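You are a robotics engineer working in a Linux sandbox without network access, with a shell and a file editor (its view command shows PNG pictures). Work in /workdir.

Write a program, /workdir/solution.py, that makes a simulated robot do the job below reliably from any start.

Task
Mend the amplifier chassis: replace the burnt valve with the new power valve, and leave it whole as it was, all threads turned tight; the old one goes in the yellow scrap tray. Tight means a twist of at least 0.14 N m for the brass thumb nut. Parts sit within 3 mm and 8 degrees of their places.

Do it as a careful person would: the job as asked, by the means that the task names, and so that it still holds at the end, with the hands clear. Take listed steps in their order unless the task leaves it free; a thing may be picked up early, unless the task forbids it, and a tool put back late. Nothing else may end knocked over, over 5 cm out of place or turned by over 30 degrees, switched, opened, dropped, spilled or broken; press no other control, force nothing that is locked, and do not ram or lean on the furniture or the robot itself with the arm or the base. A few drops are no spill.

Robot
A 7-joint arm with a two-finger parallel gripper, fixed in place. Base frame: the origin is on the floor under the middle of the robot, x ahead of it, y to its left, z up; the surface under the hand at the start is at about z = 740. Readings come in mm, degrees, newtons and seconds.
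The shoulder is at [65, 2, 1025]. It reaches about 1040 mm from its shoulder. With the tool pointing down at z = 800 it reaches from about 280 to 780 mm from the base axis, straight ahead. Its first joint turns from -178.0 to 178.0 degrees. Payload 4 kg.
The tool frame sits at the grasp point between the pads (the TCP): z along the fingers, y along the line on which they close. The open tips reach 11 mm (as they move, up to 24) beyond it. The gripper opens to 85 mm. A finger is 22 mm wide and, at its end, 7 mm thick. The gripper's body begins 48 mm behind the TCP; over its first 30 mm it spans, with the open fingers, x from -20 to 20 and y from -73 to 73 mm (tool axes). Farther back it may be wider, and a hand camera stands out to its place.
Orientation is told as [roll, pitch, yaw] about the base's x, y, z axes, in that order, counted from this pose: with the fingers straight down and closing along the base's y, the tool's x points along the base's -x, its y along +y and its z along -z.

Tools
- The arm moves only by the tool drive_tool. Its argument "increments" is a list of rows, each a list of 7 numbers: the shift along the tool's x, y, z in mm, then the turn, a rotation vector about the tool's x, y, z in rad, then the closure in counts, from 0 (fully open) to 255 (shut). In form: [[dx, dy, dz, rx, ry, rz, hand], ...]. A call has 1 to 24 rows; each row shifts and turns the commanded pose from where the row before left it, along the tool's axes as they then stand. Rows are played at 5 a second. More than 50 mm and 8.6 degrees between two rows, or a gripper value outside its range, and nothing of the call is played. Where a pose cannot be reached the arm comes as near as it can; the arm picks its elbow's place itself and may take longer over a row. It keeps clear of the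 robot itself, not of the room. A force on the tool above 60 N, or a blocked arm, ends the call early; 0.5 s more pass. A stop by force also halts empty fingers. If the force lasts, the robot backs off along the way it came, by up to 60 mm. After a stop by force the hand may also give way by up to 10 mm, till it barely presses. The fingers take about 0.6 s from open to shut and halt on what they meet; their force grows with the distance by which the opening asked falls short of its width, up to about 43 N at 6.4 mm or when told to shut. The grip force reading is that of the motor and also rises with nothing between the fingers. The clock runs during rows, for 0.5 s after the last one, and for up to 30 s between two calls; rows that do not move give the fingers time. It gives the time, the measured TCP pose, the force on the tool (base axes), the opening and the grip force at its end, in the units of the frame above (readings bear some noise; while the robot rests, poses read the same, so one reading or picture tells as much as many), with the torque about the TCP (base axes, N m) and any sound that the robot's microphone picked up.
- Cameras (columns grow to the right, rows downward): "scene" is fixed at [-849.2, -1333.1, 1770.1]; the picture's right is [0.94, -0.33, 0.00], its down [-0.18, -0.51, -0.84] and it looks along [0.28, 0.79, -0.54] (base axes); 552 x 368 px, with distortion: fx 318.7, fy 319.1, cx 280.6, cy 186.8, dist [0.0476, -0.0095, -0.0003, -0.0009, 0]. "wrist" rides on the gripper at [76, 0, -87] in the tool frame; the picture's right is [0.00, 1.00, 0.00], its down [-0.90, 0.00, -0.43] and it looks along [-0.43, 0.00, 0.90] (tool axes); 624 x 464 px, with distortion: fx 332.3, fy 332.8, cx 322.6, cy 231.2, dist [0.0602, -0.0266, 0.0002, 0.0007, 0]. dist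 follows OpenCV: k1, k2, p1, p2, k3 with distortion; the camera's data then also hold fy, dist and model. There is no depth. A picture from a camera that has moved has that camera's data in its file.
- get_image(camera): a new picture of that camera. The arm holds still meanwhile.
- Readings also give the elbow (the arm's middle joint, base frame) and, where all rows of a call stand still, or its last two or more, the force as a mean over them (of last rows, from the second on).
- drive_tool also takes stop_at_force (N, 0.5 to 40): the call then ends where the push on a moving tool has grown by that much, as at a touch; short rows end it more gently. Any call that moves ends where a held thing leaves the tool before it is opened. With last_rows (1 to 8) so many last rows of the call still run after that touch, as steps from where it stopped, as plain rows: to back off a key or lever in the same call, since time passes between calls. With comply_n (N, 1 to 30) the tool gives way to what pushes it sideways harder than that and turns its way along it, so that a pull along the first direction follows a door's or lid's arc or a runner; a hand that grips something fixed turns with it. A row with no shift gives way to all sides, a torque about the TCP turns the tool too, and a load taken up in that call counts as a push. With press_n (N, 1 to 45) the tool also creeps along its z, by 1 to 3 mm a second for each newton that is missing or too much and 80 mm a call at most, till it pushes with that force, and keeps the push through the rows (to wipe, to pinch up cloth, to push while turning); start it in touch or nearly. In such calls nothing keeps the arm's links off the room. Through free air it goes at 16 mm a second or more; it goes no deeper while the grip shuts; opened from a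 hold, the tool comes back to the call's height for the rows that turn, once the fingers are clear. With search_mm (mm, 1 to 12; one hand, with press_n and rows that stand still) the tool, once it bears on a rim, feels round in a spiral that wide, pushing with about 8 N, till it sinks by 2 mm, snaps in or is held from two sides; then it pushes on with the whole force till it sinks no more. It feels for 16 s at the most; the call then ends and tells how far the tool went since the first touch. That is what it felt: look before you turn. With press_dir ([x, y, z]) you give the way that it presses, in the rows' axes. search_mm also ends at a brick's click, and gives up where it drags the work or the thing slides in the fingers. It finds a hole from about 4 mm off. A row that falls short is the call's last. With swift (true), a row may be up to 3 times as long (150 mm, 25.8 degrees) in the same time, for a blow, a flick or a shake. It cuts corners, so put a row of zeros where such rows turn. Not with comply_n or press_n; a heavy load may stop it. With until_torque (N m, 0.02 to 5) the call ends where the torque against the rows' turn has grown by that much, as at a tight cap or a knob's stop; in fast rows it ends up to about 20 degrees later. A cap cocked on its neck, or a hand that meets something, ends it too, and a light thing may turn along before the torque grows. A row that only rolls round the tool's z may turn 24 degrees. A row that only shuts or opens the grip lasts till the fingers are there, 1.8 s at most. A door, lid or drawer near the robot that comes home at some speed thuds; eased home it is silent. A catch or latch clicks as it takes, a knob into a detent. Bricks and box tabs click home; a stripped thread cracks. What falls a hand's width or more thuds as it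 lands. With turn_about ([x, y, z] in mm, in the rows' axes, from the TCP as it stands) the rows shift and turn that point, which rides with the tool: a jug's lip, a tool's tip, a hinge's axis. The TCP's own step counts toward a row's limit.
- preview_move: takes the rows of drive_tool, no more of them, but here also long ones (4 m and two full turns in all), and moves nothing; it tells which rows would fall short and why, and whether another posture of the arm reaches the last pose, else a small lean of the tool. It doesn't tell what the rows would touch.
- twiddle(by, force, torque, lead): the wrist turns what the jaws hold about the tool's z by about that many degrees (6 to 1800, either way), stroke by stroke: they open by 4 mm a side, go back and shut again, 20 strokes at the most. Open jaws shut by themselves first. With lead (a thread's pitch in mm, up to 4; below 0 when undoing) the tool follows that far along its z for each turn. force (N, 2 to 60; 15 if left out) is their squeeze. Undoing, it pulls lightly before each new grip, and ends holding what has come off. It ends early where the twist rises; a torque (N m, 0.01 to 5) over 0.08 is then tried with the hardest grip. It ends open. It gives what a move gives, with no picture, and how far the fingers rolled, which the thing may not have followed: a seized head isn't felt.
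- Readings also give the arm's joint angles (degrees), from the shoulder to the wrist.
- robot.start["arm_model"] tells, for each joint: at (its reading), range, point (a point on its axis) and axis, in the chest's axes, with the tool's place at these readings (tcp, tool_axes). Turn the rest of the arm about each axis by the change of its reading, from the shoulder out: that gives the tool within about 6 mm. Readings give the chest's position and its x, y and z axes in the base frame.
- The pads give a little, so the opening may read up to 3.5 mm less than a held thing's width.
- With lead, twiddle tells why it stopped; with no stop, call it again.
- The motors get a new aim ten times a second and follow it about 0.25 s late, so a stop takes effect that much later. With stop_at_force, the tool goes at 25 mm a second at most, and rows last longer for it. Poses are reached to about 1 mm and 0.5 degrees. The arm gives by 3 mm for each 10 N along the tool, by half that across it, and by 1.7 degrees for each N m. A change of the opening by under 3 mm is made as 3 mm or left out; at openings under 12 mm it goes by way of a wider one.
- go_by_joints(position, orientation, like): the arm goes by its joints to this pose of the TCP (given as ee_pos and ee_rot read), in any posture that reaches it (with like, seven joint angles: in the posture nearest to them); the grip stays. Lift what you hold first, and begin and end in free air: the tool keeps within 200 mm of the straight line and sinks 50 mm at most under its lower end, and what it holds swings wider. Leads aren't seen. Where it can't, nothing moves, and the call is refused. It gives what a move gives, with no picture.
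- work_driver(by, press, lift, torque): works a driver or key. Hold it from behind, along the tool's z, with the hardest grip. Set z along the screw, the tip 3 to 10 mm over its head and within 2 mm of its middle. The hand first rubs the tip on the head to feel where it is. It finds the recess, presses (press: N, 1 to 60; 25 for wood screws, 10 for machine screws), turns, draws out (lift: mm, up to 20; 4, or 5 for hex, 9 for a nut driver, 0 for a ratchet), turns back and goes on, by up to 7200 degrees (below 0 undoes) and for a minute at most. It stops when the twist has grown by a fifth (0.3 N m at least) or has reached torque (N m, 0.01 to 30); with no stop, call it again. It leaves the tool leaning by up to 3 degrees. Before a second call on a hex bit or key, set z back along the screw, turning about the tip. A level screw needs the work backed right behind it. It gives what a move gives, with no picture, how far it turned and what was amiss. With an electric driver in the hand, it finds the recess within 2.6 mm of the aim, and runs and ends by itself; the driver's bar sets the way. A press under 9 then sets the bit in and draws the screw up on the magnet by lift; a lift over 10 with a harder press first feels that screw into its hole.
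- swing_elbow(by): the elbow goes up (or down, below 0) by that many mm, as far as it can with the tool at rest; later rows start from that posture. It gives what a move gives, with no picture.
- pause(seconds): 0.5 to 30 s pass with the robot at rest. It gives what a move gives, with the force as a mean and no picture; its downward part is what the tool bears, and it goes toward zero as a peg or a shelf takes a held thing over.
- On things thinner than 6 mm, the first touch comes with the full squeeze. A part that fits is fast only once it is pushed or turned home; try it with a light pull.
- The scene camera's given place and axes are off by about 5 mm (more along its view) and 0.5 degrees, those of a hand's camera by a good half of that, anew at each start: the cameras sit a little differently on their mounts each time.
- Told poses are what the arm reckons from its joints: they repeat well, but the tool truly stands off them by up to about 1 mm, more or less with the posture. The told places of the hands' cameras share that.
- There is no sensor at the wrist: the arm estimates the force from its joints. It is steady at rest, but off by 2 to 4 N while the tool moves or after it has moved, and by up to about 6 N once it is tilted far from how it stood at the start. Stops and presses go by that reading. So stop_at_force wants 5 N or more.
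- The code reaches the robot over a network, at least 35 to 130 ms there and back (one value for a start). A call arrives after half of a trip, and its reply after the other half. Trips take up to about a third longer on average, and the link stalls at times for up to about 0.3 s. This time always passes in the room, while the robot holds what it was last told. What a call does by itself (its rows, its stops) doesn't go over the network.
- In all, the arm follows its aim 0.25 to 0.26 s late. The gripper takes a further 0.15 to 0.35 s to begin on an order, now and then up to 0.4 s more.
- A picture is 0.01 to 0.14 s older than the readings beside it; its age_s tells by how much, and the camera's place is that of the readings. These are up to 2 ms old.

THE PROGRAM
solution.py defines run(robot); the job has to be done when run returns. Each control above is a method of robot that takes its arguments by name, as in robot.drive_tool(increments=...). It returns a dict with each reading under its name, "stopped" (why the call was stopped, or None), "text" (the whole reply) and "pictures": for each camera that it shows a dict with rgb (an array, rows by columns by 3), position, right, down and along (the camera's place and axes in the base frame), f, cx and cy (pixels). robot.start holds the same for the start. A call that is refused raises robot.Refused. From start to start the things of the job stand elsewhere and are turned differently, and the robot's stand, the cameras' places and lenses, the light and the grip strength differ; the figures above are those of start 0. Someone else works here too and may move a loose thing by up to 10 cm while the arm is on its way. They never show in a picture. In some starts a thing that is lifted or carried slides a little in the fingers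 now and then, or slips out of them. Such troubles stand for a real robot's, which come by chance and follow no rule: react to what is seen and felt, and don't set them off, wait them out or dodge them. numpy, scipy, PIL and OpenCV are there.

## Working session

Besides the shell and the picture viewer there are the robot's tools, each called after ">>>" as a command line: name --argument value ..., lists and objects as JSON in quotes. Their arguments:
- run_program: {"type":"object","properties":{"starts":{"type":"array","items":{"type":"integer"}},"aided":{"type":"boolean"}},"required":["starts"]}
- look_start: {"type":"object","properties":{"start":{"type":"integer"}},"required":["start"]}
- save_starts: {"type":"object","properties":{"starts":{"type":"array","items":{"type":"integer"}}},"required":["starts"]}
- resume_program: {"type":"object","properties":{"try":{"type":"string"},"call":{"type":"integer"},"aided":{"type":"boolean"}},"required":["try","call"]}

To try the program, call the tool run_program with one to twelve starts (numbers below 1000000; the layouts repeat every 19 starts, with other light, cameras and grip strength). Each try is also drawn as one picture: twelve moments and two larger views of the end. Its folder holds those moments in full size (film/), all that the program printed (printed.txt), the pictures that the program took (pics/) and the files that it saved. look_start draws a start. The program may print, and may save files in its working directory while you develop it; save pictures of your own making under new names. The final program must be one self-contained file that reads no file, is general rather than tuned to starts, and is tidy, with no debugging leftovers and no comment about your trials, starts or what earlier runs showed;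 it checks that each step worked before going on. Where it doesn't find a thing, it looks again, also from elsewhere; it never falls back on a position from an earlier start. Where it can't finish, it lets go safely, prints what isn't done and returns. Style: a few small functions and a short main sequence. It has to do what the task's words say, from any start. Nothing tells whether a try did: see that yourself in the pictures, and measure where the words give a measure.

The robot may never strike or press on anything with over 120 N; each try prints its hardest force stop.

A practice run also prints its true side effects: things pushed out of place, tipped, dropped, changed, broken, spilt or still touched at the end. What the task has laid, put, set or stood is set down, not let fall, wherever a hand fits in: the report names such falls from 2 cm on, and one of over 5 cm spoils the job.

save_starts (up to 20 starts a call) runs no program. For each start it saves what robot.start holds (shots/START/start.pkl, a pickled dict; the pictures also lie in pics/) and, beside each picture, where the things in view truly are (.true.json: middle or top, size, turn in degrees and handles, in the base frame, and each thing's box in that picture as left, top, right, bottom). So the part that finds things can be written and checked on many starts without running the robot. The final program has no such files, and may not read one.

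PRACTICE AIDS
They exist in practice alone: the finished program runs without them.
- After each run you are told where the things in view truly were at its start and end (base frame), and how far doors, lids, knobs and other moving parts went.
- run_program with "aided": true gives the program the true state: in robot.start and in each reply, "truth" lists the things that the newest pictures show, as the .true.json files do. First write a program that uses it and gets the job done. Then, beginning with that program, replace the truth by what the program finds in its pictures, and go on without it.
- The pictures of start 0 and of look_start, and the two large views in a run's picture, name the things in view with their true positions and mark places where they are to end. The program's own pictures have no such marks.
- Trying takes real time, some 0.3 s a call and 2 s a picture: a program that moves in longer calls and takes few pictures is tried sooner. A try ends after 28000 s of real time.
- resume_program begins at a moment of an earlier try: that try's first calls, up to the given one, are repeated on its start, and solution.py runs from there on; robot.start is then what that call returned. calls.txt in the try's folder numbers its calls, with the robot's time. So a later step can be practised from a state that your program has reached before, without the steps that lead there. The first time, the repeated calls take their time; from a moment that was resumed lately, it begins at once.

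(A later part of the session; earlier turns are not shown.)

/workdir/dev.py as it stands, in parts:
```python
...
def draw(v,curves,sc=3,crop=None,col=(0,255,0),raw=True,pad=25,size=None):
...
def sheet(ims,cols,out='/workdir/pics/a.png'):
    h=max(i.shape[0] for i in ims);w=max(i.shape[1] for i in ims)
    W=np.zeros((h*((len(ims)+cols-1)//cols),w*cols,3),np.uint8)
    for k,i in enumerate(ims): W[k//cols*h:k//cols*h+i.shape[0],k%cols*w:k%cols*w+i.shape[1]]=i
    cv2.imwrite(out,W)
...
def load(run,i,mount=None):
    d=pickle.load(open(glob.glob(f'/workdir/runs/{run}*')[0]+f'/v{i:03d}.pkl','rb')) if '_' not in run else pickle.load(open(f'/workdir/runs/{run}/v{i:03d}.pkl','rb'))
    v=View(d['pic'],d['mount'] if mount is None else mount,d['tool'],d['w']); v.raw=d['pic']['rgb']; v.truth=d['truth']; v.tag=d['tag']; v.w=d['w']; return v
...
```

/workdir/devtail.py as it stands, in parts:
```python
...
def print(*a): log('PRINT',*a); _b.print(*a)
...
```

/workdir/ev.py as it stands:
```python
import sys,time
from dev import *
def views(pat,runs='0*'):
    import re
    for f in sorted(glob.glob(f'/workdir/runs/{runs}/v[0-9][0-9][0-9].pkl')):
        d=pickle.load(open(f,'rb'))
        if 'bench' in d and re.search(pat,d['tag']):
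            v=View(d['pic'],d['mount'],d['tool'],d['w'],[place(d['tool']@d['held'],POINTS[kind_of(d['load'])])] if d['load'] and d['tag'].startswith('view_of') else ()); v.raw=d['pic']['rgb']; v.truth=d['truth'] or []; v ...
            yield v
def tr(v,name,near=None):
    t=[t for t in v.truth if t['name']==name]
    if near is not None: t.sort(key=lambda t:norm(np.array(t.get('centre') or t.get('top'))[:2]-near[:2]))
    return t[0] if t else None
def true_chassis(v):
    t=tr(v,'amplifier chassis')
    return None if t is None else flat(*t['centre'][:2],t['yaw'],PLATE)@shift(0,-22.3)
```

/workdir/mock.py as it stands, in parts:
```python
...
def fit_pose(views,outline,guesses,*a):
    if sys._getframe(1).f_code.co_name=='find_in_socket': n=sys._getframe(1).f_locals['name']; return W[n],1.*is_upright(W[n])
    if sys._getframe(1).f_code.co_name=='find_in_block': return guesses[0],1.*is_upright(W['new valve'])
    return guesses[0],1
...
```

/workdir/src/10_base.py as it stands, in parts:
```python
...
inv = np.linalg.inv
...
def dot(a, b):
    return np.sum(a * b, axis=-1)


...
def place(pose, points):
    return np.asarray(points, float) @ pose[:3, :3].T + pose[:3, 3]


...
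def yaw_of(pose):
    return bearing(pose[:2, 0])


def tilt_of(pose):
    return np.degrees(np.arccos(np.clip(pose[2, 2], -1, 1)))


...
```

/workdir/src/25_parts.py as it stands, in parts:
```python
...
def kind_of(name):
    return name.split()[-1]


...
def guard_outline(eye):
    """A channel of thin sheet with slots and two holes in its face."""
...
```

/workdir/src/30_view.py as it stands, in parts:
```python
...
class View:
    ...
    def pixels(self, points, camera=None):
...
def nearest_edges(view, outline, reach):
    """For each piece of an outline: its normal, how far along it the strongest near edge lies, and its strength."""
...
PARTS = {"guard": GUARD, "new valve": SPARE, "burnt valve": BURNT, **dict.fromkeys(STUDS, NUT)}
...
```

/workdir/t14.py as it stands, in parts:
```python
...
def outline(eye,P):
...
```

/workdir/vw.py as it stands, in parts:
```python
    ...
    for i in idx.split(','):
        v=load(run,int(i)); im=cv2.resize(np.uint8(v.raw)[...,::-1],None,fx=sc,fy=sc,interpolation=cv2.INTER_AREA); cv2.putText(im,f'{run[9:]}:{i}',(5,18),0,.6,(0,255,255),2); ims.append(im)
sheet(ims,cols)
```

>>> run_program --starts '[164,165,166,167,168,169,170,171,172,173,174,175]' --aided true

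```text
start 164: the program ran to its end; ended at 1025 s after 370 calls; force stops 0; side effects: none; picture: runs/025_start164/film.png
truly, at the start (base frame, mm): amplifier chassis middle [309.0, 468.0, 829.0], turned -54.0 degrees; red valve guard middle [290.0, 454.0, 885.0], turned -54.0 degrees; power valve middle [274.0, 477.0, 841.0], turned -54.0 degrees; power valve middle [585.0, 317.0, 765.0], turned -3.0 degrees; brass thumb nut middle [249.0, 511.0, 900.0], turned -54.0 degrees; brass thumb nut middle [332.0, 398.0, 900.0], turned -54.0 degrees; burnt valve middle [307.0, 432.0, 841.0], turned -54.0 degrees; yellow scrap tray inside top [446.0, 194.0, 754.0], turned -46.0 degrees; yellow scrap tray middle [446.0, 194.0, 762.0], turned -46.0 degrees; amplifier board middle [347.0, 406.0, 753.0], turned -46.0 degrees
truly, at the end (base frame, mm): amplifier chassis middle [308.0, 467.0, 829.0], turned -54.0 degrees; red valve guard middle [289.0, 454.0, 885.0], turned -54.0 degrees; power valve middle [273.0, 476.0, 841.0], turned -54.0 degrees; power valve middle [306.0, 431.0, 841.0], turned -54.0 degrees; burnt valve middle [453.0, 195.0, 769.0], turned 48.0 degrees; yellow scrap tray inside top [452.0, 187.0, 754.0], turned -52.0 degrees; yellow scrap tray middle [452.0, 187.0, 762.0], turned -52.0 degrees; amplifier board middle [346.0, 406.0, 753.0], turned -46.0 degrees
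truly, parts that move: brown carton right bottom flap turns from 90 (shut) to 0 (open) degrees: 1 at the start, 1 to 1 on the way, 1 at the end; brown carton left bottom flap turns from 90 (shut) to 0 (open) degrees: -1.1 at the start, -1.1 to -1.1 on the way, -1.1 at the end
Trouble: the right nut slipped out of the fingers.
Trouble: the left nut slipped out of the fingers.
Trouble: the left nut slipped out of the fingers.
The amplifier is mended.

start 165: the program ran to its end; ended at 859 s after 313 calls; force stops 0; side effects: va guard was dropped, not set down; picture: runs/025_start165/film.png
truly, at the start (base frame, mm): amplifier chassis middle [384.0, -478.0, 829.0], turned -143.0 degrees; red valve guard middle [370.0, -460.0, 885.0], turned -143.0 degrees; power valve middle [392.0, -443.0, 841.0], turned -143.0 degrees; power valve middle [215.0, -837.0, 765.0], turned 81.0 degrees; brass thumb nut middle [426.0, -417.0, 900.0], turned -143.0 degrees; brass thumb nut middle [314.0, -502.0, 900.0], turned -143.0 degrees; burnt valve middle [348.0, -477.0, 841.0], turned -143.0 degrees; yellow scrap tray inside top [97.0, -705.0, 754.0], turned -133.0 degrees
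truly, at the end (base frame, mm): amplifier chassis middle [384.0, -478.0, 829.0], turned -143.0 degrees; red valve guard middle [444.0, -293.0, 763.0], turned 8.0 degrees; power valve middle [392.0, -443.0, 841.0], turned -143.0 degrees; power valve middle [206.0, -784.0, 798.0], turned 165.0 degrees; brass thumb nut middle [408.0, -322.0, 758.0], turned -5.0 degrees; burnt valve middle [348.0, -477.0, 841.0], turned -143.0 degrees; yellow scrap tray inside top [97.0, -705.0, 754.0], turned -133.0 degrees; amplifier board middle [303.0, -594.0, 753.0], turned -133.0 degrees; amplifier leaflet middle [534.0, -764.0, 873.0], turned -136.0 degrees
Trouble: the right nut slipped out of the fingers.
Trouble: the guard slipped out of the fingers.
Trouble: no place for the guard is in reach.
Trouble: no place for the guard is in reach.
Trouble: no place for the guard is in reach.
Trouble: no place for the guard is in reach.
Trouble: no place for the guard is in reach.
Not done: take off the guard; tell which valve is burnt; take out the burnt valve; have both nuts at hand; plug in the new valve; put the guard back; tighten the left nut; tighten the right nut; see the burnt valve lie in the tray.

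start 166: the program ran to its end; ended at 1072 s after 412 calls; force stops 0; side effects: none; picture: runs/025_start166/film.png
truly, at the start (base frame, mm): amplifier chassis middle [510.0, -199.0, 829.0], turned -101.0 degrees; red valve guard middle [488.0, -194.0, 885.0], turned -101.0 degrees; power valve middle [493.0, -167.0, 841.0], turned -101.0 degrees; power valve middle [636.0, -454.0, 765.0], turned -147.0 degrees; brass thumb nut middle [501.0, -125.0, 900.0], turned -101.0 degrees; brass thumb nut middle [474.0, -263.0, 900.0], turned -101.0 degrees; burnt valve middle [482.0, -222.0, 841.0], turned -101.0 degrees; yellow scrap tray inside top [425.0, -432.0, 754.0], turned -90.0 degrees
truly, at the end (base frame, mm): amplifier chassis middle [510.0, -199.0, 829.0], turned -101.0 degrees; red valve guard middle [488.0, -194.0, 885.0], turned -101.0 degrees; power valve middle [493.0, -167.0, 841.0], turned -101.0 degrees; power valve middle [482.0, -222.0, 841.0], turned -101.0 degrees; brass thumb nut middle [474.0, -263.0, 900.0], turned -109.0 degrees; burnt valve middle [429.0, -427.0, 769.0], turned 21.0 degrees; yellow scrap tray inside top [426.0, -432.0, 754.0], turned -90.0 degrees; yellow scrap tray middle [426.0, -432.0, 762.0], turned -90.0 degrees; amplifier board middle [500.0, -210.0, 753.0], turned -90.0 degrees
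Trouble: the left nut slipped out of the fingers.
Trouble: the guard slipped out of the fingers.
Trouble: the guard is not where it should be.
Trouble: the guard slipped out of the fingers.
The amplifier is mended.

start 167: the program ran to its end; ended at 916 s after 294 calls; force stops 0; side effects: none; picture: runs/025_start167/film.png
truly, at the start (base frame, mm): amplifier chassis middle [624.0, 257.0, 829.0], turned -44.0 degrees; red valve guard middle [608.0, 240.0, 885.0], turned -44.0 degrees; power valve middle [588.0, 260.0, 841.0], turned -44.0 degrees; power valve middle [761.0, -99.0, 765.0], turned -1.0 degrees; brass thumb nut middle [558.0, 289.0, 900.0], turned -44.0 degrees; brass thumb nut middle [659.0, 192.0, 900.0], turned -44.0 degrees; burnt valve middle [629.0, 221.0, 841.0], turned -44.0 degrees; yellow scrap tray inside top [561.0, -89.0, 754.0], turned -89.0 degrees
truly, at the end (base frame, mm): amplifier chassis middle [624.0, 257.0, 829.0], turned -44.0 degrees; red valve guard middle [609.0, 240.0, 885.0], turned -44.0 degrees; power valve middle [588.0, 260.0, 841.0], turned -44.0 degrees; power valve middle [629.0, 222.0, 841.0], turned -44.0 degrees; burnt valve middle [558.0, -89.0, 769.0], turned 171.0 degrees; yellow scrap tray inside top [561.0, -89.0, 754.0], turned -89.0 degrees; yellow scrap tray middle [561.0, -89.0, 762.0], turned -89.0 degrees; amplifier board middle [633.0, 134.0, 753.0], turned -89.0 degrees
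truly, parts that move: brown carton right bottom flap turns from 90 (shut) to 0 (open) degrees: 1 at the start, 1 to 1 on the way, 1 at the end; brown carton left bottom flap turns from 90 (shut) to 0 (open) degrees: -1.1 at the start, -1.1 to -1.1 on the way, -1.1 at the end; brown carton front bottom flap turns from 90 (shut) to 0 (open) degrees: 0.2 at the start, 0.2 to 0.2 on the way, 0.2 at the end
Trouble: the left nut slipped out of the fingers.
Trouble: the right nut slipped out of the fingers.
Trouble: the guard slipped out of the fingers.
The amplifier is mended.

start 168: the program ran to its end; ended at 1056 s after 383 calls; force stops 0; side effects: none; picture: runs/025_start168/film.png
truly, at the start (base frame, mm): amplifier chassis middle [547.0, -414.0, 829.0], turned -97.0 degrees; red valve guard middle [525.0, -412.0, 885.0], turned -97.0 degrees; power valve middle [528.0, -384.0, 841.0], turned -97.0 degrees; power valve middle [408.0, -757.0, 765.0], turned 88.0 degrees; brass thumb nut middle [533.0, -342.0, 900.0], turned -97.0 degrees; brass thumb nut middle [516.0, -481.0, 900.0], turned -97.0 degrees; burnt valve middle [521.0, -440.0, 841.0], turned -97.0 degrees; yellow scrap tray inside top [278.0, -606.0, 754.0], turned -135.0 degrees; amplifier board middle [488.0, -502.0, 753.0], turned -135.0 degrees
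truly, at the end (base frame, mm): amplifier chassis middle [547.0, -414.0, 829.0], turned -97.0 degrees; red valve guard middle [526.0, -411.0, 885.0], turned -97.0 degrees; power valve middle [528.0, -384.0, 841.0], turned -97.0 degrees; power valve middle [522.0, -439.0, 841.0], turned -97.0 degrees; burnt valve middle [286.0, -606.0, 769.0], turned -55.0 degrees; yellow scrap tray inside top [278.0, -606.0, 754.0], turned -135.0 degrees; yellow scrap tray middle [278.0, -606.0, 762.0], turned -135.0 degrees; amplifier board middle [488.0, -502.0, 753.0], turned -135.0 degrees
truly, parts that move: brown carton right bottom flap turns from 90 (shut) to 0 (open) degrees: 1 at the start, 1 to 1 on the way, 1 at the end
Trouble: the left nut slipped out of the fingers.
Trouble: the right nut slipped out of the fingers.
Trouble: the guard slipped out of the fingers.
The amplifier is mended.

start 169: the program ran to its end; ended at 889 s after 314 calls; force stops 0; side effects: none; picture: runs/025_start169/film.png
truly, at the start (base frame, mm): amplifier chassis middle [404.0, 425.0, 829.0], turned -50.0 degrees; red valve guard middle [386.0, 411.0, 885.0], turned -50.0 degrees; power valve middle [368.0, 432.0, 841.0], turned -50.0 degrees; power valve middle [660.0, 254.0, 765.0], turned 42.0 degrees; brass thumb nut middle [342.0, 464.0, 900.0], turned -50.0 degrees; brass thumb nut middle [431.0, 357.0, 900.0], turned -50.0 degrees; burnt valve middle [404.0, 389.0, 841.0], turned -50.0 degrees; yellow scrap tray inside top [536.0, 116.0, 754.0], turned -47.0 degrees; amplifier board middle [439.0, 330.0, 753.0], turned -47.0 degrees
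truly, at the end (base frame, mm): amplifier chassis middle [403.0, 425.0, 829.0], turned -50.0 degrees; red valve guard middle [386.0, 411.0, 885.0], turned -50.0 degrees; power valve middle [368.0, 432.0, 841.0], turned -50.0 degrees; power valve middle [402.0, 388.0, 842.0], turned -50.0 degrees; brass thumb nut middle [430.0, 357.0, 900.0], turned -69.0 degrees; burnt valve middle [536.0, 123.0, 769.0], turned 41.0 degrees; yellow scrap tray inside top [536.0, 116.0, 754.0], turned -47.0 degrees; yellow scrap tray middle [536.0, 116.0, 762.0], turned -47.0 degrees; amplifier board middle [439.0, 330.0, 753.0], turned -47.0 degrees; amplifier leaflet middle [625.0, 534.0, 873.0], turned -44.0 degrees
Trouble: the guard slipped out of the fingers.
The amplifier is mended.

start 170: the program ran to its end; ended at 832 s after 325 calls; force stops 0; side effects: none; picture: runs/025_start170/film.png
truly, at the start (base frame, mm): amplifier chassis middle [401.0, -477.0, 829.0], turned -123.0 degrees; red valve guard middle [382.0, -465.0, 885.0], turned -123.0 degrees; power valve middle [398.0, -441.0, 841.0], turned -123.0 degrees; power valve middle [268.0, -738.0, 765.0], turned 45.0 degrees; brass thumb nut middle [421.0, -406.0, 900.0], turned -123.0 degrees; brass thumb nut middle [344.0, -523.0, 900.0], turned -123.0 degrees; burnt valve middle [367.0, -488.0, 841.0], turned -123.0 degrees; yellow scrap tray inside top [136.0, -586.0, 754.0], turned -137.0 degrees
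truly, at the end (base frame, mm): amplifier chassis middle [402.0, -477.0, 829.0], turned -123.0 degrees; red valve guard middle [277.0, -411.0, 759.0], turned -137.0 degrees; power valve middle [398.0, -441.0, 841.0], turned -123.0 degrees; power valve middle [367.0, -488.0, 841.0], turned -123.0 degrees; brass thumb nut middle [508.0, -304.0, 756.0], turned -54.0 degrees; brass thumb nut middle [218.0, -520.0, 756.0], turned -130.0 degrees; burnt valve middle [146.0, -589.0, 769.0], turned -57.0 degrees; yellow scrap tray inside top [136.0, -587.0, 754.0], turned -137.0 degrees; amplifier board middle [350.0, -489.0, 753.0], turned -137.0 degrees; yellow scrap tray middle [136.0, -587.0, 762.0], turned -137.0 degrees; amplifier leaflet middle [537.0, -719.0, 873.0], turned -135.0 degrees
Trouble: the left nut slipped out of the fingers.
Trouble: the guard is not where it should be.
Trouble: the guard is not where it should be.
Trouble: the guard is not where it should be.
Trouble: the guard is not where it should be.
Trouble: the guard is not where it should be.
Trouble: the guard is not where it should be.
Not done: put the guard back; tighten the left nut; tighten the right nut; see the burnt valve lie in the tray.

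start 171: the program ran to its end; ended at 641 s after 246 calls; force stops 0; side effects: none; picture: runs/025_start171/film.png
truly, at the start (base frame, mm): amplifier chassis middle [426.0, -92.0, 829.0], turned -125.0 degrees; red valve guard middle [408.0, -80.0, 885.0], turned -125.0 degrees; power valve middle [424.0, -57.0, 841.0], turned -125.0 degrees; power valve middle [510.0, -415.0, 798.0], turned -90.0 degrees; brass thumb nut middle [447.0, -22.0, 900.0], turned -125.0 degrees; brass thumb nut middle [368.0, -137.0, 900.0], turned -125.0 degrees; burnt valve middle [392.0, -103.0, 841.0], turned -125.0 degrees; yellow scrap tray inside top [375.0, -432.0, 754.0], turned -90.0 degrees
truly, at the end (base frame, mm): amplifier chassis middle [426.0, -92.0, 829.0], turned -125.0 degrees; red valve guard middle [358.0, -25.0, 813.0], turned -51.0 degrees; power valve middle [424.0, -56.0, 841.0], turned -125.0 degrees; power valve middle [391.0, -103.0, 841.0], turned -125.0 degrees; brass thumb nut middle [374.0, 58.0, 756.0], turned -95.0 degrees; brass thumb nut middle [379.0, -305.0, 756.0], turned -116.0 degrees; burnt valve middle [368.0, -427.0, 769.0], turned 176.0 degrees; yellow scrap tray inside top [375.0, -432.0, 754.0], turned -90.0 degrees; amplifier board middle [450.0, -210.0, 753.0], turned -90.0 degrees; amplifier leaflet middle [714.0, -222.0, 873.0], turned -90.0 degrees; yellow scrap tray middle [375.0, -432.0, 762.0], turned -90.0 degrees
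truly, parts that move: brown carton right bottom flap turns from 90 (shut) to 0 (open) degrees: 1 at the start, 1 to 1 on the way, 1 at the end; brown carton left bottom flap turns from 90 (shut) to 0 (open) degrees: -1.1 at the start, -1.1 to -1.1 on the way, -1.1 at the end; brown carton front bottom flap turns from 90 (shut) to 0 (open) degrees: 0.2 at the start, 0.2 to 0.2 on the way, 0.2 at the end
Trouble: the left nut slipped out of the fingers.
Trouble: the burnt valve is not where it should be.
Trouble: the burnt valve is not where it should be.
Trouble: the burnt valve is not where it should be.
Trouble: the burnt valve is not where it should be.
Trouble: the guard slipped out of the fingers.
Trouble: no place for the guard is in reach.
Trouble: no place for the guard is in reach.
Trouble: no place for the guard is in reach.
Trouble: no place for the guard is in reach.
Trouble: no place for the guard is in reach.
Not done: put the guard back; tighten the left nut; tighten the right nut; see the burnt valve lie in the tray.

start 172: the program ran to its end; ended at 1838 s after 469 calls; force stops 0; side effects: none; picture: runs/025_start172/film.png
truly, at the start (base frame, mm): amplifier chassis middle [253.0, 487.0, 829.0], turned -16.0 degrees; red valve guard middle [247.0, 465.0, 885.0], turned -16.0 degrees; power valve middle [220.0, 473.0, 841.0], turned -16.0 degrees; power valve middle [460.0, 620.0, 765.0], turned 100.0 degrees; brass thumb nut middle [179.0, 484.0, 900.0], turned -16.0 degrees; brass thumb nut middle [314.0, 446.0, 900.0], turned -16.0 degrees; burnt valve middle [274.0, 458.0, 841.0], turned -16.0 degrees; yellow scrap tray inside top [482.0, 441.0, 754.0], turned 0.0 degrees; amplifier board middle [261.0,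 517.0, 753.0], turned 0.0 degrees
truly, at the end (base frame, mm): amplifier chassis middle [253.0, 487.0, 829.0], turned -16.0 degrees; red valve guard middle [94.0, 521.0, 813.0], turned -14.0 degrees; power valve middle [220.0, 473.0, 841.0], turned -16.0 degrees; power valve middle [466.0, 576.0, 798.0], turned -75.0 degrees; brass thumb nut middle [97.0, 423.0, 756.0], turned 127.0 degrees; brass thumb nut middle [355.0, 623.0, 756.0], turned 99.0 degrees; burnt valve middle [274.0, 458.0, 841.0], turned -16.0 degrees; yellow scrap tray inside top [482.0, 441.0, 754.0], turned 0.0 degrees; amplifier board middle [261.0, 517.0, 753.0], turned 0.0 degrees; amplifier leaflet middle [162.0, 829.0, 873.0], turned 5.0 degrees
truly, parts that move: brown carton right bottom flap turns from 90 (shut) to 0 (open) degrees: 1 at the start, 1 to 1 on the way, 1 at the end
Trouble: the guard slipped out of the fingers.
Trouble: the guard slipped out of the fingers.
Trouble: the guard is not where it should be.
Trouble: there is no way to the next pose.
Trouble: there is no way to the next pose.
Trouble: there is no way to the next pose.
Not done: take off the guard; tell which valve is burnt; take out the burnt valve; have both nuts at hand; plug in the new valve; put the guard back; tighten the left nut; tighten the right nut; see the burnt valve lie in the tray.

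start 173: the program ran to its end; ended at 905 s after 307 calls; force stops 0; side effects: none; picture: runs/025_start173/film.png
truly, at the start (base frame, mm): amplifier chassis middle [313.0, -285.0, 829.0], turned -157.0 degrees; red valve guard middle [304.0, -264.0, 885.0], turned -157.0 degrees; power valve middle [330.0, -253.0, 841.0], turned -157.0 degrees; power valve middle [162.0, -557.0, 798.0], turned -133.0 degrees; brass thumb nut middle [369.0, -237.0, 900.0], turned -157.0 degrees; brass thumb nut middle [240.0, -291.0, 900.0], turned -157.0 degrees; burnt valve middle [279.0, -275.0, 841.0], turned -157.0 degrees; yellow scrap tray inside top [51.0, -478.0, 754.0], turned -133.0 degrees; amplifier board middle [257.0, -366.0, 753.0], turned -133.0 degrees; amplifier leaflet middle [446.0, -570.0, 873.0], turned -136.0 degrees
truly, at the end (base frame, mm): amplifier chassis middle [313.0, -285.0, 829.0], turned -157.0 degrees; red valve guard middle [305.0, -265.0, 885.0], turned -157.0 degrees; power valve middle [278.0, -275.0, 841.0], turned -157.0 degrees; burnt valve middle [53.0, -474.0, 769.0], turned 119.0 degrees; yellow scrap tray inside top [51.0, -479.0, 754.0], turned -133.0 degrees; yellow scrap tray middle [51.0, -479.0, 762.0], turned -133.0 degrees; amplifier board middle [257.0, -366.0, 753.0], turned -133.0 degrees; amplifier leaflet middle [446.0, -570.0, 873.0], turned -136.0 degrees
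truly, parts that move: brown carton right bottom flap turns from 90 (shut) to 0 (open) degrees: 1 at the start, 1 to 1 on the way, 1 at the end
Trouble: the left nut slipped out of the fingers.
Trouble: the guard slipped out of the fingers.
Trouble: the guard is still on its studs.
Trouble: the guard slipped out of the fingers.
Trouble: the left nut is not where it should be.
The amplifier is mended.

start 174: the program ran to its end; ended at 1315 s after 391 calls; force stops 0; side effects: none; picture: runs/025_start174/film.png
truly, at the start (base frame, mm): amplifier chassis middle [302.0, -509.0, 829.0], turned -139.0 degrees; red valve guard middle [288.0, -492.0, 885.0], turned -139.0 degrees; power valve middle [309.0, -474.0, 841.0], turned -139.0 degrees; power valve middle [189.0, -760.0, 765.0], turned 56.0 degrees; brass thumb nut middle [340.0, -446.0, 900.0], turned -139.0 degrees; brass thumb nut middle [235.0, -539.0, 900.0], turned -139.0 degrees; burnt valve middle [267.0, -511.0, 841.0], turned -139.0 degrees; yellow scrap tray inside top [66.0, -621.0, 754.0], turned -136.0 degrees
truly, at the end (base frame, mm): amplifier chassis middle [303.0, -510.0, 829.0], turned -139.0 degrees; red valve guard middle [220.0, -290.0, 749.0], turned -155.0 degrees; power valve middle [309.0, -474.0, 841.0], turned -139.0 degrees; brass thumb nut middle [445.0, -373.0, 756.0], turned -129.0 degrees; brass thumb nut middle [132.0, -513.0, 756.0], turned -68.0 degrees; burnt valve middle [267.0, -511.0, 841.0], turned -139.0 degrees; yellow scrap tray inside top [66.0, -622.0, 754.0], turned -136.0 degrees; amplifier board middle [277.0, -520.0, 753.0], turned -136.0 degrees
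Trouble: the guard slipped out of the fingers.
Trouble: the guard is not where it should be.
Trouble: the guard is not where it should be.
Trouble: the guard was not found.
Trouble: the guard is not where it should be.
Trouble: the guard was not found.
Not done: take off the guard; tell which valve is burnt; take out the burnt valve; have both nuts at hand; plug in the new valve; put the guard back; tighten the left nut; tighten the right nut; see the burnt valve lie in the tray.

start 175: the program ran to its end; ended at 904 s after 298 calls; force stops 0; side effects: none; picture: runs/025_start175/film.png
truly, at the start (base frame, mm): amplifier chassis middle [471.0, -506.0, 829.0], turned -178.0 degrees; red valve guard middle [470.0, -484.0, 885.0], turned -178.0 degrees; power valve middle [498.0, -482.0, 841.0], turned -178.0 degrees; power valve middle [223.0, -514.0, 798.0], turned -180.0 degrees; burnt valve middle [442.0, -485.0, 841.0], turned -178.0 degrees; yellow scrap tray inside top [205.0, -379.0, 754.0], turned -180.0 degrees
truly, at the end (base frame, mm): amplifier chassis middle [470.0, -506.0, 829.0], turned -178.0 degrees; red valve guard middle [469.0, -483.0, 885.0], turned -177.0 degrees; power valve middle [497.0, -482.0, 841.0], turned -178.0 degrees; power valve middle [441.0, -484.0, 841.0], turned -178.0 degrees; brass thumb nut middle [399.0, -486.0, 900.0], turned -167.0 degrees; burnt valve middle [202.0, -385.0, 769.0], turned 99.0 degrees; yellow scrap tray inside top [205.0, -379.0, 754.0], turned -180.0 degrees; yellow scrap tray middle [205.0, -379.0, 762.0], turned -180.0 degrees; amplifier board middle [427.0, -454.0, 753.0], turned -180.0 degrees
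truly, parts that move: brown carton right bottom flap turns from 90 (shut) to 0 (open) degrees: 1 at the start, 1 to 1 on the way, 1 at the end; brown carton left bottom flap turns from 90 (shut) to 0 (open) degrees: -1.1 at the start, -1.1 to -1.1 on the way, -1.1 at the end; brown carton front bottom flap turns from 90 (shut) to 0 (open) degrees: 0.2 at the start, 0.2 to 0.2 on the way, 0.2 at the end
Trouble: the left nut slipped out of the fingers.
Trouble: the guard slipped out of the fingers.
Trouble: the guard slipped out of the fingers.
Trouble: the right nut is not between the fingers.
The amplifier is mended.
```

```bash
cd /workdir && for r in 165 170 171 172 174; do echo == $r; grep -E "PRINT|LOCATED|\[look" runs/025_start$r/log.txt | awk '/look/{last=$2; next} {print last, $0}' | grep -v "LOCATED.*nut\|LOCATED new" | cut -c1-110; done
```

```text
== 165
32] PRINT DROP right nut from [166. -32. 233.]
32] PRINT Trouble: the right nut slipped out of the fingers.
36] PRINT DROP guard from [163.  55. 148.]
36] PRINT Trouble: the guard slipped out of the fingers.
40] LOCATED guard chassis [177.  96. -54.] board [55. 19.  1.] tilt 179
42] PRINT Trouble: no place for the guard is in reach.
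42] PRINT DROP guard from [176.  96. 129.]
44] LOCATED guard chassis [175. 101. -54.] board [55. 24.  1.] tilt 178
46] PRINT Trouble: no place for the guard is in reach.
57] PRINT Trouble: no place for the guard is in reach.
67] PRINT Trouble: no place for the guard is in reach.
77] PRINT Trouble: no place for the guard is in reach.
77] PRINT Not done: take off the guard; tell which valve is burnt; take out the burnt valve; have both nuts at
== 170
23] PRINT DROP left nut from [-182.   11.  142.]
23] PRINT Trouble: the left nut slipped out of the fingers.
38] LOCATED guard chassis [  12. -118.  -38.] board [  -1. -110.   17.] tilt 0
45] LOCATED burnt valve chassis [ 262. -141.  -35.] board [248. -73.  20.] tilt 92
54] LOCATED guard chassis [  13. -119.  -38.] board [   0. -111.   17.] tilt 0
55] PRINT Trouble: the guard is not where it should be.
58] LOCATED guard chassis [  14. -117.  -38.] board [   0. -109.   17.] tilt 0
59] PRINT Trouble: the guard is not where it should be.
62] LOCATED guard chassis [  14. -117.  -38.] board [   0. -109.   17.] tilt 0
63] PRINT Trouble: the guard is not where it should be.
66] LOCATED guard chassis [  13. -117.  -38.] board [   0. -109.   17.] tilt 0
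67] PRINT Trouble: the guard is not where it should be.
70] LOCATED guard chassis [  14. -117.  -38.] board [   1. -109.   17.] tilt 0
71] PRINT Trouble: the guard is not where it should be.
74] LOCATED guard chassis [  13. -118.  -38.] board [   0. -110.   17.] tilt 0
75] PRINT Trouble: the guard is not where it should be.
75] PRINT Not done: put the guard back; tighten the left nut; tighten the right nut; see the burnt valve lie i
== 171
10] PRINT DROP left nut from [ -91. -102.   81.]
10] PRINT Trouble: the left nut slipped out of the fingers.
18] LOCATED guard chassis [102. 181. -38.] board [60. 50. 17.] tilt 0
22] PRINT Trouble: the burnt valve is not where it should be.
25] PRINT Trouble: the burnt valve is not where it should be.
29] PRINT Trouble: the burnt valve is not where it should be.
32] PRINT Trouble: the burnt valve is not where it should be.
39] LOCATED burnt valve chassis [334. 180. -35.] board [250. -83.  20.] tilt 92
47] LOCATED guard chassis [102. 180. -38.] board [60. 50. 17.] tilt 0
49] PRINT DROP guard from [ 51.  90. 145.]
49] PRINT Trouble: the guard slipped out of the fingers.
53] LOCATED guard chassis [ 60. 140. -54.] board [ 2. 41.  1.] tilt 178
55] PRINT Trouble: no place for the guard is in reach.
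56] PRINT Trouble: no place for the guard is in reach.
57] PRINT Trouble: no place for the guard is in reach.
58] PRINT Trouble: no place for the guard is in reach.
59] PRINT Trouble: no place for the guard is in reach.
59] PRINT Not done: put the guard back; tighten the left nut; tighten the right nut; see the burnt valve lie i
== 172
25] PRINT DROP guard from [ -2.   0. 144.]
25] PRINT Trouble: the guard slipped out of the fingers.
27] LOCATED guard chassis [ -3.   0. 105.] board [-13. -47. 160.] tilt 0
29] PRINT DROP guard from [-99.  16. 145.]
29] PRINT Trouble: the guard slipped out of the fingers.
37] LOCATED guard chassis [-159.   23.   94.] board [-157.   17.  149.] tilt 89
38] PRINT Trouble: the guard is not where it should be.
98] PRINT Trouble: there is no way to the next pose.
123] PRINT Trouble: there is no way to the next pose.
146] PRINT Trouble: there is no way to the next pose.
146] PRINT Not done: take off the guard; tell which valve is burnt; take out the burnt valve; have both nuts a
== 174
28] PRINT DROP guard from [-99. -69. 145.]
28] PRINT Trouble: the guard slipped out of the fingers.
32] LOCATED guard chassis [-112. -188.  -52.] board [-148. -197.    3.] tilt 174
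33] PRINT Trouble: the guard is not where it should be.
49] LOCATED guard chassis [-103. -191.  -48.] board [-138. -200.    7.] tilt 0
50] PRINT Trouble: the guard is not where it should be.
77] PRINT Trouble: the guard was not found.
99] LOCATED guard chassis [-103. -191.  -48.] board [-139. -200.    7.] tilt 0
100] PRINT Trouble: the guard is not where it should be.
133] PRINT Trouble: the guard was not found.
133] PRINT Not done: take off the guard; tell which valve is burnt; take out the burnt valve; have both nuts a
```

```bash
cd /workdir && cat > sv.py <<'E'
"""sv.py name RUN:i,j ... : draw the model outline of a part (bench or held) and its fit quality"""
from ev import *
name=sys.argv[1].replace('_',' '); ims=[]
for a in sys.argv[2:]:
    run,idx=a.split(':')
    for i in idx.split(','):
        v=load(run,int(i)); d=pickle.load(open(f'runs/{run}/v{int(i):03d}.pkl','rb'))
        p=d['bench'][name] if name in d['bench'] else d['tool']@d['held']
        f,q=fit_pose([v],PARTS[name].outline,[p],(3,3,0,0,0,3))
        tn={'guard':'red valve guard','nut':'brass thumb nut'}.get(kind_of(name),'burnt valve' if 'burnt' in name else 'power valve')
        t=tr(v,tn,p[:3,3]) if v.truth else None
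        print(run,i,d['tag'][:30],'q%.2f'%q,p[:3,3].round(1),'y%.0f t%.0f'%(yaw_of(p),tilt_of(p)),(f-p)[:3,3].round(1),t and (t['centre'],t['yaw'],t['tilt']))
        im=draw(v,[place(p,PARTS[name].outline(place(inv(p),v.camera[:3,3])).mean(1))],size=460,pad=45); cv2.putText(im,f'{run[9:]}:{i}',(5,18),0,.6,(0,255,255),2); ims.append(im)
sheet(ims,3)
E
python3 sv.py guard 025_start170:54,55,59 025_start174:32,33,50
```

```text
025_start170 54 view_of<examine<find_lying<loc q0.58 [ 278.1 -408.9  767. ] y42 t0 [-0.7 -1.3  0. ] ([277.0, -411.0, 759.0], -137.0, 0)
025_start170 55 reach_for<take<fit_guard q0.56 [ 276.9 -409.8  767. ] y-137 t0 [0.9 0.1 0. ] ([277.0, -411.0, 759.0], -137.0, 0)
025_start170 59 reach_for<take<fit_guard q0.57 [ 277.7 -410.6  767. ] y-137 t0 [-0.1  1.   0. ] ([277.0, -411.0, 759.0], -137.0, 0)
025_start174 32 view_of<examine<find_lying<loc q0.37 [ 241.4 -287.8  767. ] y24 t0 [-4.7  2.3  0. ] ([220.0, -290.0, 749.0], -155.0, 0)
025_start174 33 reach_for<take<lay_out<remove_ q0.46 [ 248.5 -277.8  753.1] y-155 t174 [2.  2.8 0. ] ([220.0, -290.0, 749.0], -155.0, 0)
025_start174 50 reach_for<take<lay_out<remove_ q0.57 [ 239.3 -281.9  757. ] y-155 t0 [ 0.1 -0.1  0. ] ([220.0, -290.0, 749.0], -155.0, 0)
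```

View /workdir/pics/a.png

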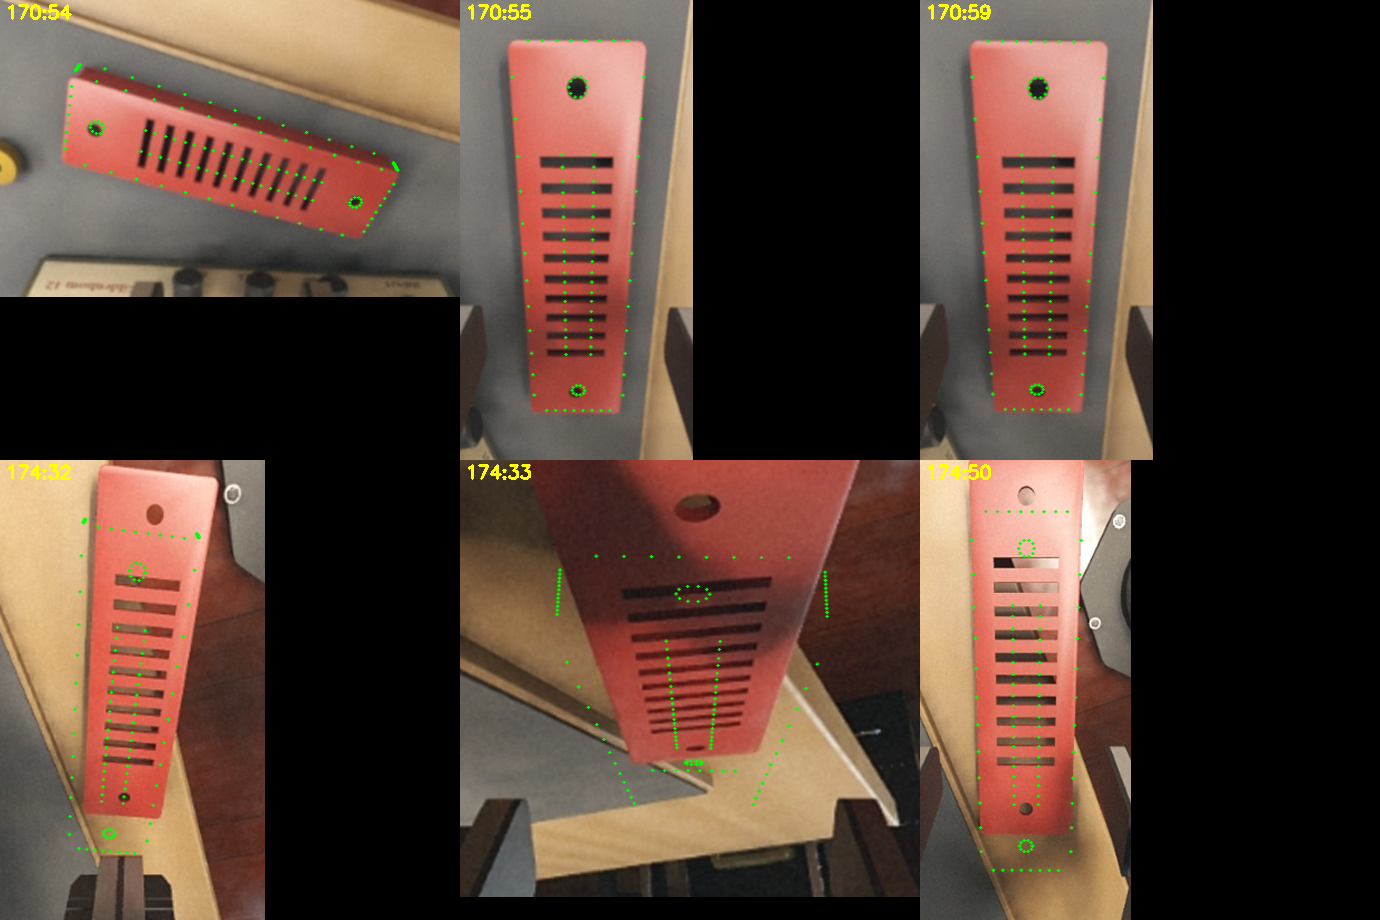

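```bash
cd /workdir && cat > t59.py <<'E'
from ev import *
import collections
R=collections.defaultdict(list)
for v in views('reach_for<take<(fit|remove)_guard','02[3-5]*'):
    p=v.d['bench']['guard']
    if tilt_of(p)>5: continue
    f,q=fit_pose([v],guard_outline,[p],(3,3,0,0,0,3))
    o=guard_outline(place(inv(f),v.camera[:3,3])); m=o.mean(1)
    n,miss,st=nearest_edges(v,place(f,o),3)
    n1,miss1,st1=nearest_edges(v,place(f,o),1)
    # miss in mm along the guard's x for slots
    px=v.pixels(place(f,m)); dx=dot(v.pixels(place(f,m+(1,0,0)))-px,n); dy=dot(v.pixels(place(f,m+(0,1,0)))-px,n)
    slot=(np.abs(m[:,0])<50)&(np.abs(m[:,1])<13); end=(np.abs(m[:,0])>83)&(np.abs(m[:,1])<20); wall=(np.abs(m[:,1])>22)&(np.abs(m[:,0])<82); hole=np.abs(np.abs(m[:,0])-70)+np.abs(m[:,1])<6
    side=np.sign((m[:,0]+50)%10-5)
    ok=st1>.25
    f2=lambda k:np.mean(ok[k&np.isfinite(st1)])
    print(v.id[4:],'q%.2f'%q,'slot %.2f end %.2f wall %.2f hole %.2f'%(f2(slot),f2(end),f2(wall),f2(hole)),'n',slot.sum(),end.sum(),wall.sum(),hole.sum(),len(m),'slot out %.2f'%np.nanmean((miss/dx*side)[slot]),'end out %.2f'%np.nanmean((miss/dx*np.sign(m[:,0]))[end]),'wall out %.2f'%np.nanmedian((miss/dy*np.sign(m[:,1]))[wall]))
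E
python3 t59.py 2>/dev/null | sort -k2 | awk 'NR<16 || NR%8==0'
```

```text
start166:062 q0.42 slot 0.72 end 0.00 wall 0.33 hole 0.25 n 40 16 24 20 100 slot out -0.21 end out -0.07 wall out 0.00
start170:075 q0.50 slot 0.60 end 0.06 wall 0.46 hole 0.70 n 40 16 24 20 100 slot out -0.46 end out 0.90 wall out 0.60
start170:071 q0.52 slot 0.55 end 0.31 wall 0.42 hole 0.75 n 40 16 24 20 100 slot out -0.47 end out 0.91 wall out 0.54
start170:067 q0.54 slot 0.68 end 0.00 wall 0.50 hole 0.75 n 40 16 24 20 100 slot out -0.43 end out 1.09 wall out 0.55
start170:055 q0.56 slot 0.72 end 0.12 wall 0.50 hole 0.65 n 40 16 24 20 100 slot out -0.43 end out 1.00 wall out 0.51
start170:059 q0.57 slot 0.72 end 0.12 wall 0.50 hole 0.70 n 40 16 24 20 100 slot out -0.41 end out 1.03 wall out 0.54
start170:063 q0.59 slot 0.70 end 0.31 wall 0.50 hole 0.70 n 40 16 24 20 100 slot out -0.44 end out 0.92 wall out 0.61
start156:038 q0.62 slot 0.78 end 0.38 wall 0.50 hole 0.65 n 40 16 24 20 100 slot out -0.26 end out 0.17 wall out 0.57
start170:035 q0.66 slot 0.68 end 0.38 wall 0.92 hole 0.55 n 40 16 24 20 100 slot out -0.44 end out 0.61 wall out 0.23
start156:037 q0.69 slot 0.95 end 0.19 wall 0.50 hole 0.80 n 40 16 24 20 100 slot out -0.22 end out 0.57 wall out 0.45
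start162:086 q0.70 slot 0.85 end 0.06 wall 0.58 hole 1.00 n 40 16 24 20 102 slot out -0.33 end out 0.68 wall out 0.52
start171:049 q0.71 slot 0.68 end 0.50 wall 0.62 hole 1.00 n 40 16 24 20 102 slot out -0.33 end out 0.43 wall out 0.49
start162:087 q0.71 slot 0.90 end 0.38 wall 0.46 hole 0.90 n 40 16 24 20 100 slot out -0.32 end out 0.66 wall out 0.43
start167:045 q0.72 slot 0.75 end 0.50 wall 0.54 hole 1.00 n 40 16 24 20 102 slot out -0.40 end out 0.50 wall out 0.50
start170:036 q0.72 slot 0.85 end 0.44 wall 0.67 hole 0.75 n 40 16 24 20 100 slot out -0.41 end out 0.58 wall out 0.44
start171:048 q0.73 slot 0.57 end 0.75 wall 0.71 hole 0.95 n 40 16 24 20 106 slot out -0.36 end out 0.48 wall out 0.50
start156:019 q0.79 slot 0.93 end 0.25 wall 0.83 hole 0.90 n 40 16 24 20 100 slot out -0.23 end out 0.69 wall out 0.36
start159:016 q0.83 slot 0.78 end 0.94 wall 1.00 hole 0.80 n 40 16 24 20 114 slot out -0.49 end out 0.28 wall out 0.13
start155:028 q0.86 slot 0.88 end 0.81 wall 0.92 hole 0.85 n 40 16 24 20 116 slot out -0.34 end out 0.36 wall out 0.23
start166:066 q0.89 slot 0.75 end 1.00 wall 0.96 hole 1.00 n 40 16 24 20 100 slot out -0.45 end out -0.30 wall out 0.38
start175:035 q0.90 slot 1.00 end 0.81 wall 0.79 hole 1.00 n 40 16 24 20 124 slot out -0.24 end out 0.44 wall out 0.40
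start163:029 q0.92 slot 0.93 end 0.75 wall 0.96 hole 0.95 n 40 16 24 20 108 slot out -0.35 end out 0.36 wall out 0.25
start153:045 q0.93 slot 1.00 end 0.69 wall 0.92 hole 1.00 n 40 16 24 20 100 slot out -0.18 end out 0.32 wall out 0.37
start153:023 q0.95 slot 0.97 end 1.00 wall 1.00 hole 0.80 n 40 16 24 20 100 slot out -0.24 end out 0.17 wall out 0.23
start163:049 q0.97 slot 0.93 end 1.00 wall 1.00 hole 1.00 n 40 16 24 20 102 slot out -0.28 end out 0.06 wall out 0.34
start155:046 q0.98 slot 1.00 end 1.00 wall 1.00 hole 1.00 n 40 16 24 20 122 slot out -0.25 end out 0.25 wall out 0.36
```

```bash
cd /workdir && cat slips.py | head -30; ls runs | sed 's/_.*//' | uniq -c | tr '\n' ' '; grep -H "slipped" runs/0{0,1}*/printed.txt runs/02[0-4]*/printed.txt | cut -c1-120
```

```text
import sys,re,glob
# prints where the width changed while carrying
for f in sorted(glob.glob(f'runs/{sys.argv[1]}/log.txt')):
    prev=None
    for l in open(f):
        m=re.match(r'\s+t(\d+) W(\d+) (\S+) \[(.*?)\] \[(.*?)\] F \[(.*?)\] Tz (\S+) w (\S+) q \[(.*?)\] ?(.*)',l)
        if not m: continue
        w=float(m[8])
        if prev and not m[3].startswith(('grip','twiddle','spin')) and (abs(w-float(prev[8]))>1.2 or 'heard' in m[10] and not re.search('pop|snap',m[10]) or 'left the' in m[10]):
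            print(f.split('/')[1],f't{prev[1]}-{m[1]}',m[3],prev[4],'->',m[4],'w',prev[8],'->',w,m[10][:200])
        prev=m
      1 002       1 003       1 004       1 005       1 006       1 007       8 009       1 010       1 011       1 012       1 013       1 014       1 015       1 016       2 017       6 018       1 019      12 020      12 021      12 022      12 023       1 024      12 025 runs/020_start116/printed.txt:Trouble: the right nut slipped out of the fingers.
runs/020_start124/printed.txt:Trouble: the guard slipped out of the fingers.
runs/020_start125/printed.txt:Trouble: the guard slipped out of the fingers.
runs/020_start128/printed.txt:Trouble: the new valve slipped out of the fingers.
runs/023_start156/printed.txt:Trouble: the right nut slipped out of the fingers.
```

```bash
cd /workdir && python3 sv.py burnt_valve 025_start171:21,22,24,25,34,35; grep -n "look 2[0-2]\]" -A3 runs/025_start171/log.txt | cut -c1-200
```

```text
025_start171 21 reach_for<take<scrap<remove_bu q0.63 [ 391.8 -101.6  810. ] y-124 t0 [1.3 1.2 0. ] ([392.0, -102.0, 841.0], -125.0, 0)
025_start171 22 reach_for<take<scrap<remove_bu q0.58 [ 391.8 -101.6  810. ] y-124 t0 [1.1 1.2 0. ] ([392.0, -102.0, 841.0], -125.0, 0)
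025_start171 24 view_of<lookouts<find<find_tra q0.00 [ 391.8 -101.6  810. ] y-124 t0 [0. 0. 0.] ([392.0, -102.0, 841.0], -125.0, 0)
025_start171 25 reach_for<take<scrap<remove_bu q0.58 [ 391.8 -101.6  810. ] y-124 t0 [1.1 0.9 0. ] ([392.0, -102.0, 841.0], -125.0, 0)
025_start171 34 view_of<lookouts<find<find_tra q0.00 [ 391.8 -101.6  810. ] y-124 t0 [0. 0. 0.] ([392.0, -102.0, 841.0], -125.0, 0)
025_start171 35 reach_for<take<scrap<remove_bu q0.65 [ 391.8 -101.6  810. ] y-124 t0 [1.2 0.8 0. ] ([392.0, -102.0, 841.0], -125.0, 0)
103:  [look 20] view_of<lookouts<find<find_tray
104-    t342 W466 grip<plan_grasp<reach_for [330.1, -439.9, 963.9] [0.0, 17.5, -164.9] F [-0.4, 1.9, 1.1] Tz -0.06 w 36.5 q [-68, 30, 0, 84, -19, 65, 92] 
105-    t349 W470 by_joints<swing<travel [363.7, -142.4, 957.2] [0.1, -45.1, 55.8] F [-0.3, -0.8, -1.4] Tz -0.01 w 36.5 q [-58, 22, 3, 116, -42, 72, -37] 
106-    t350 W470 move<travel<reach_for [363.7, -141.7, 911.0] [0.2, -45.3, 55.3] F [-0.7, 0.8, -1.5] Tz -0.02 w 36.5 q [-60, 28, 1, 119, -44, 65, -31] 
107:  [look 21] reach_for<take<scrap<remove_burnt_valve
108-    t352 W474 move<settle<reach_for [371.6, -131.3, 899.0] [0.1, -45.1, 55.4] F [0.5, 0.4, -0.7] Tz 0.03 w 36.5 q [-59, 29, 0, 120, -46, 62, -30] 
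109-    t353 W474 by_joints<settle<reach_for [371.7, -131.7, 899.5] [0.1, -45.1, 55.4] F [0.6, 0.3, -0.7] Tz 0.04 w 36.5 q [-59, 29, 0, 120, -46, 62, -30] 
110:  [look 22] reach_for<take<scrap<remove_burnt_valve
111-PRINT Trouble: the burnt valve is not where it should be.
112-    t354 W477 move<go_up<travel [371.0, -131.9, 957.5] [0.0, -44.9, 55.4] F [0.0, 0.9, -1.9] Tz -0.15 w 36.5 q [-58, 22, 1, 117, -43, 70, -38] 
113-    t358 W480 by_joints<swing<travel [395.6, -33.6, 1029.3] [0.0, 17.4, 104.8] F [-2.4, 0.0, -1.1] Tz 0.04 w 36.5 q [6, 3, -4, 108, 19, 67, -92] 
```

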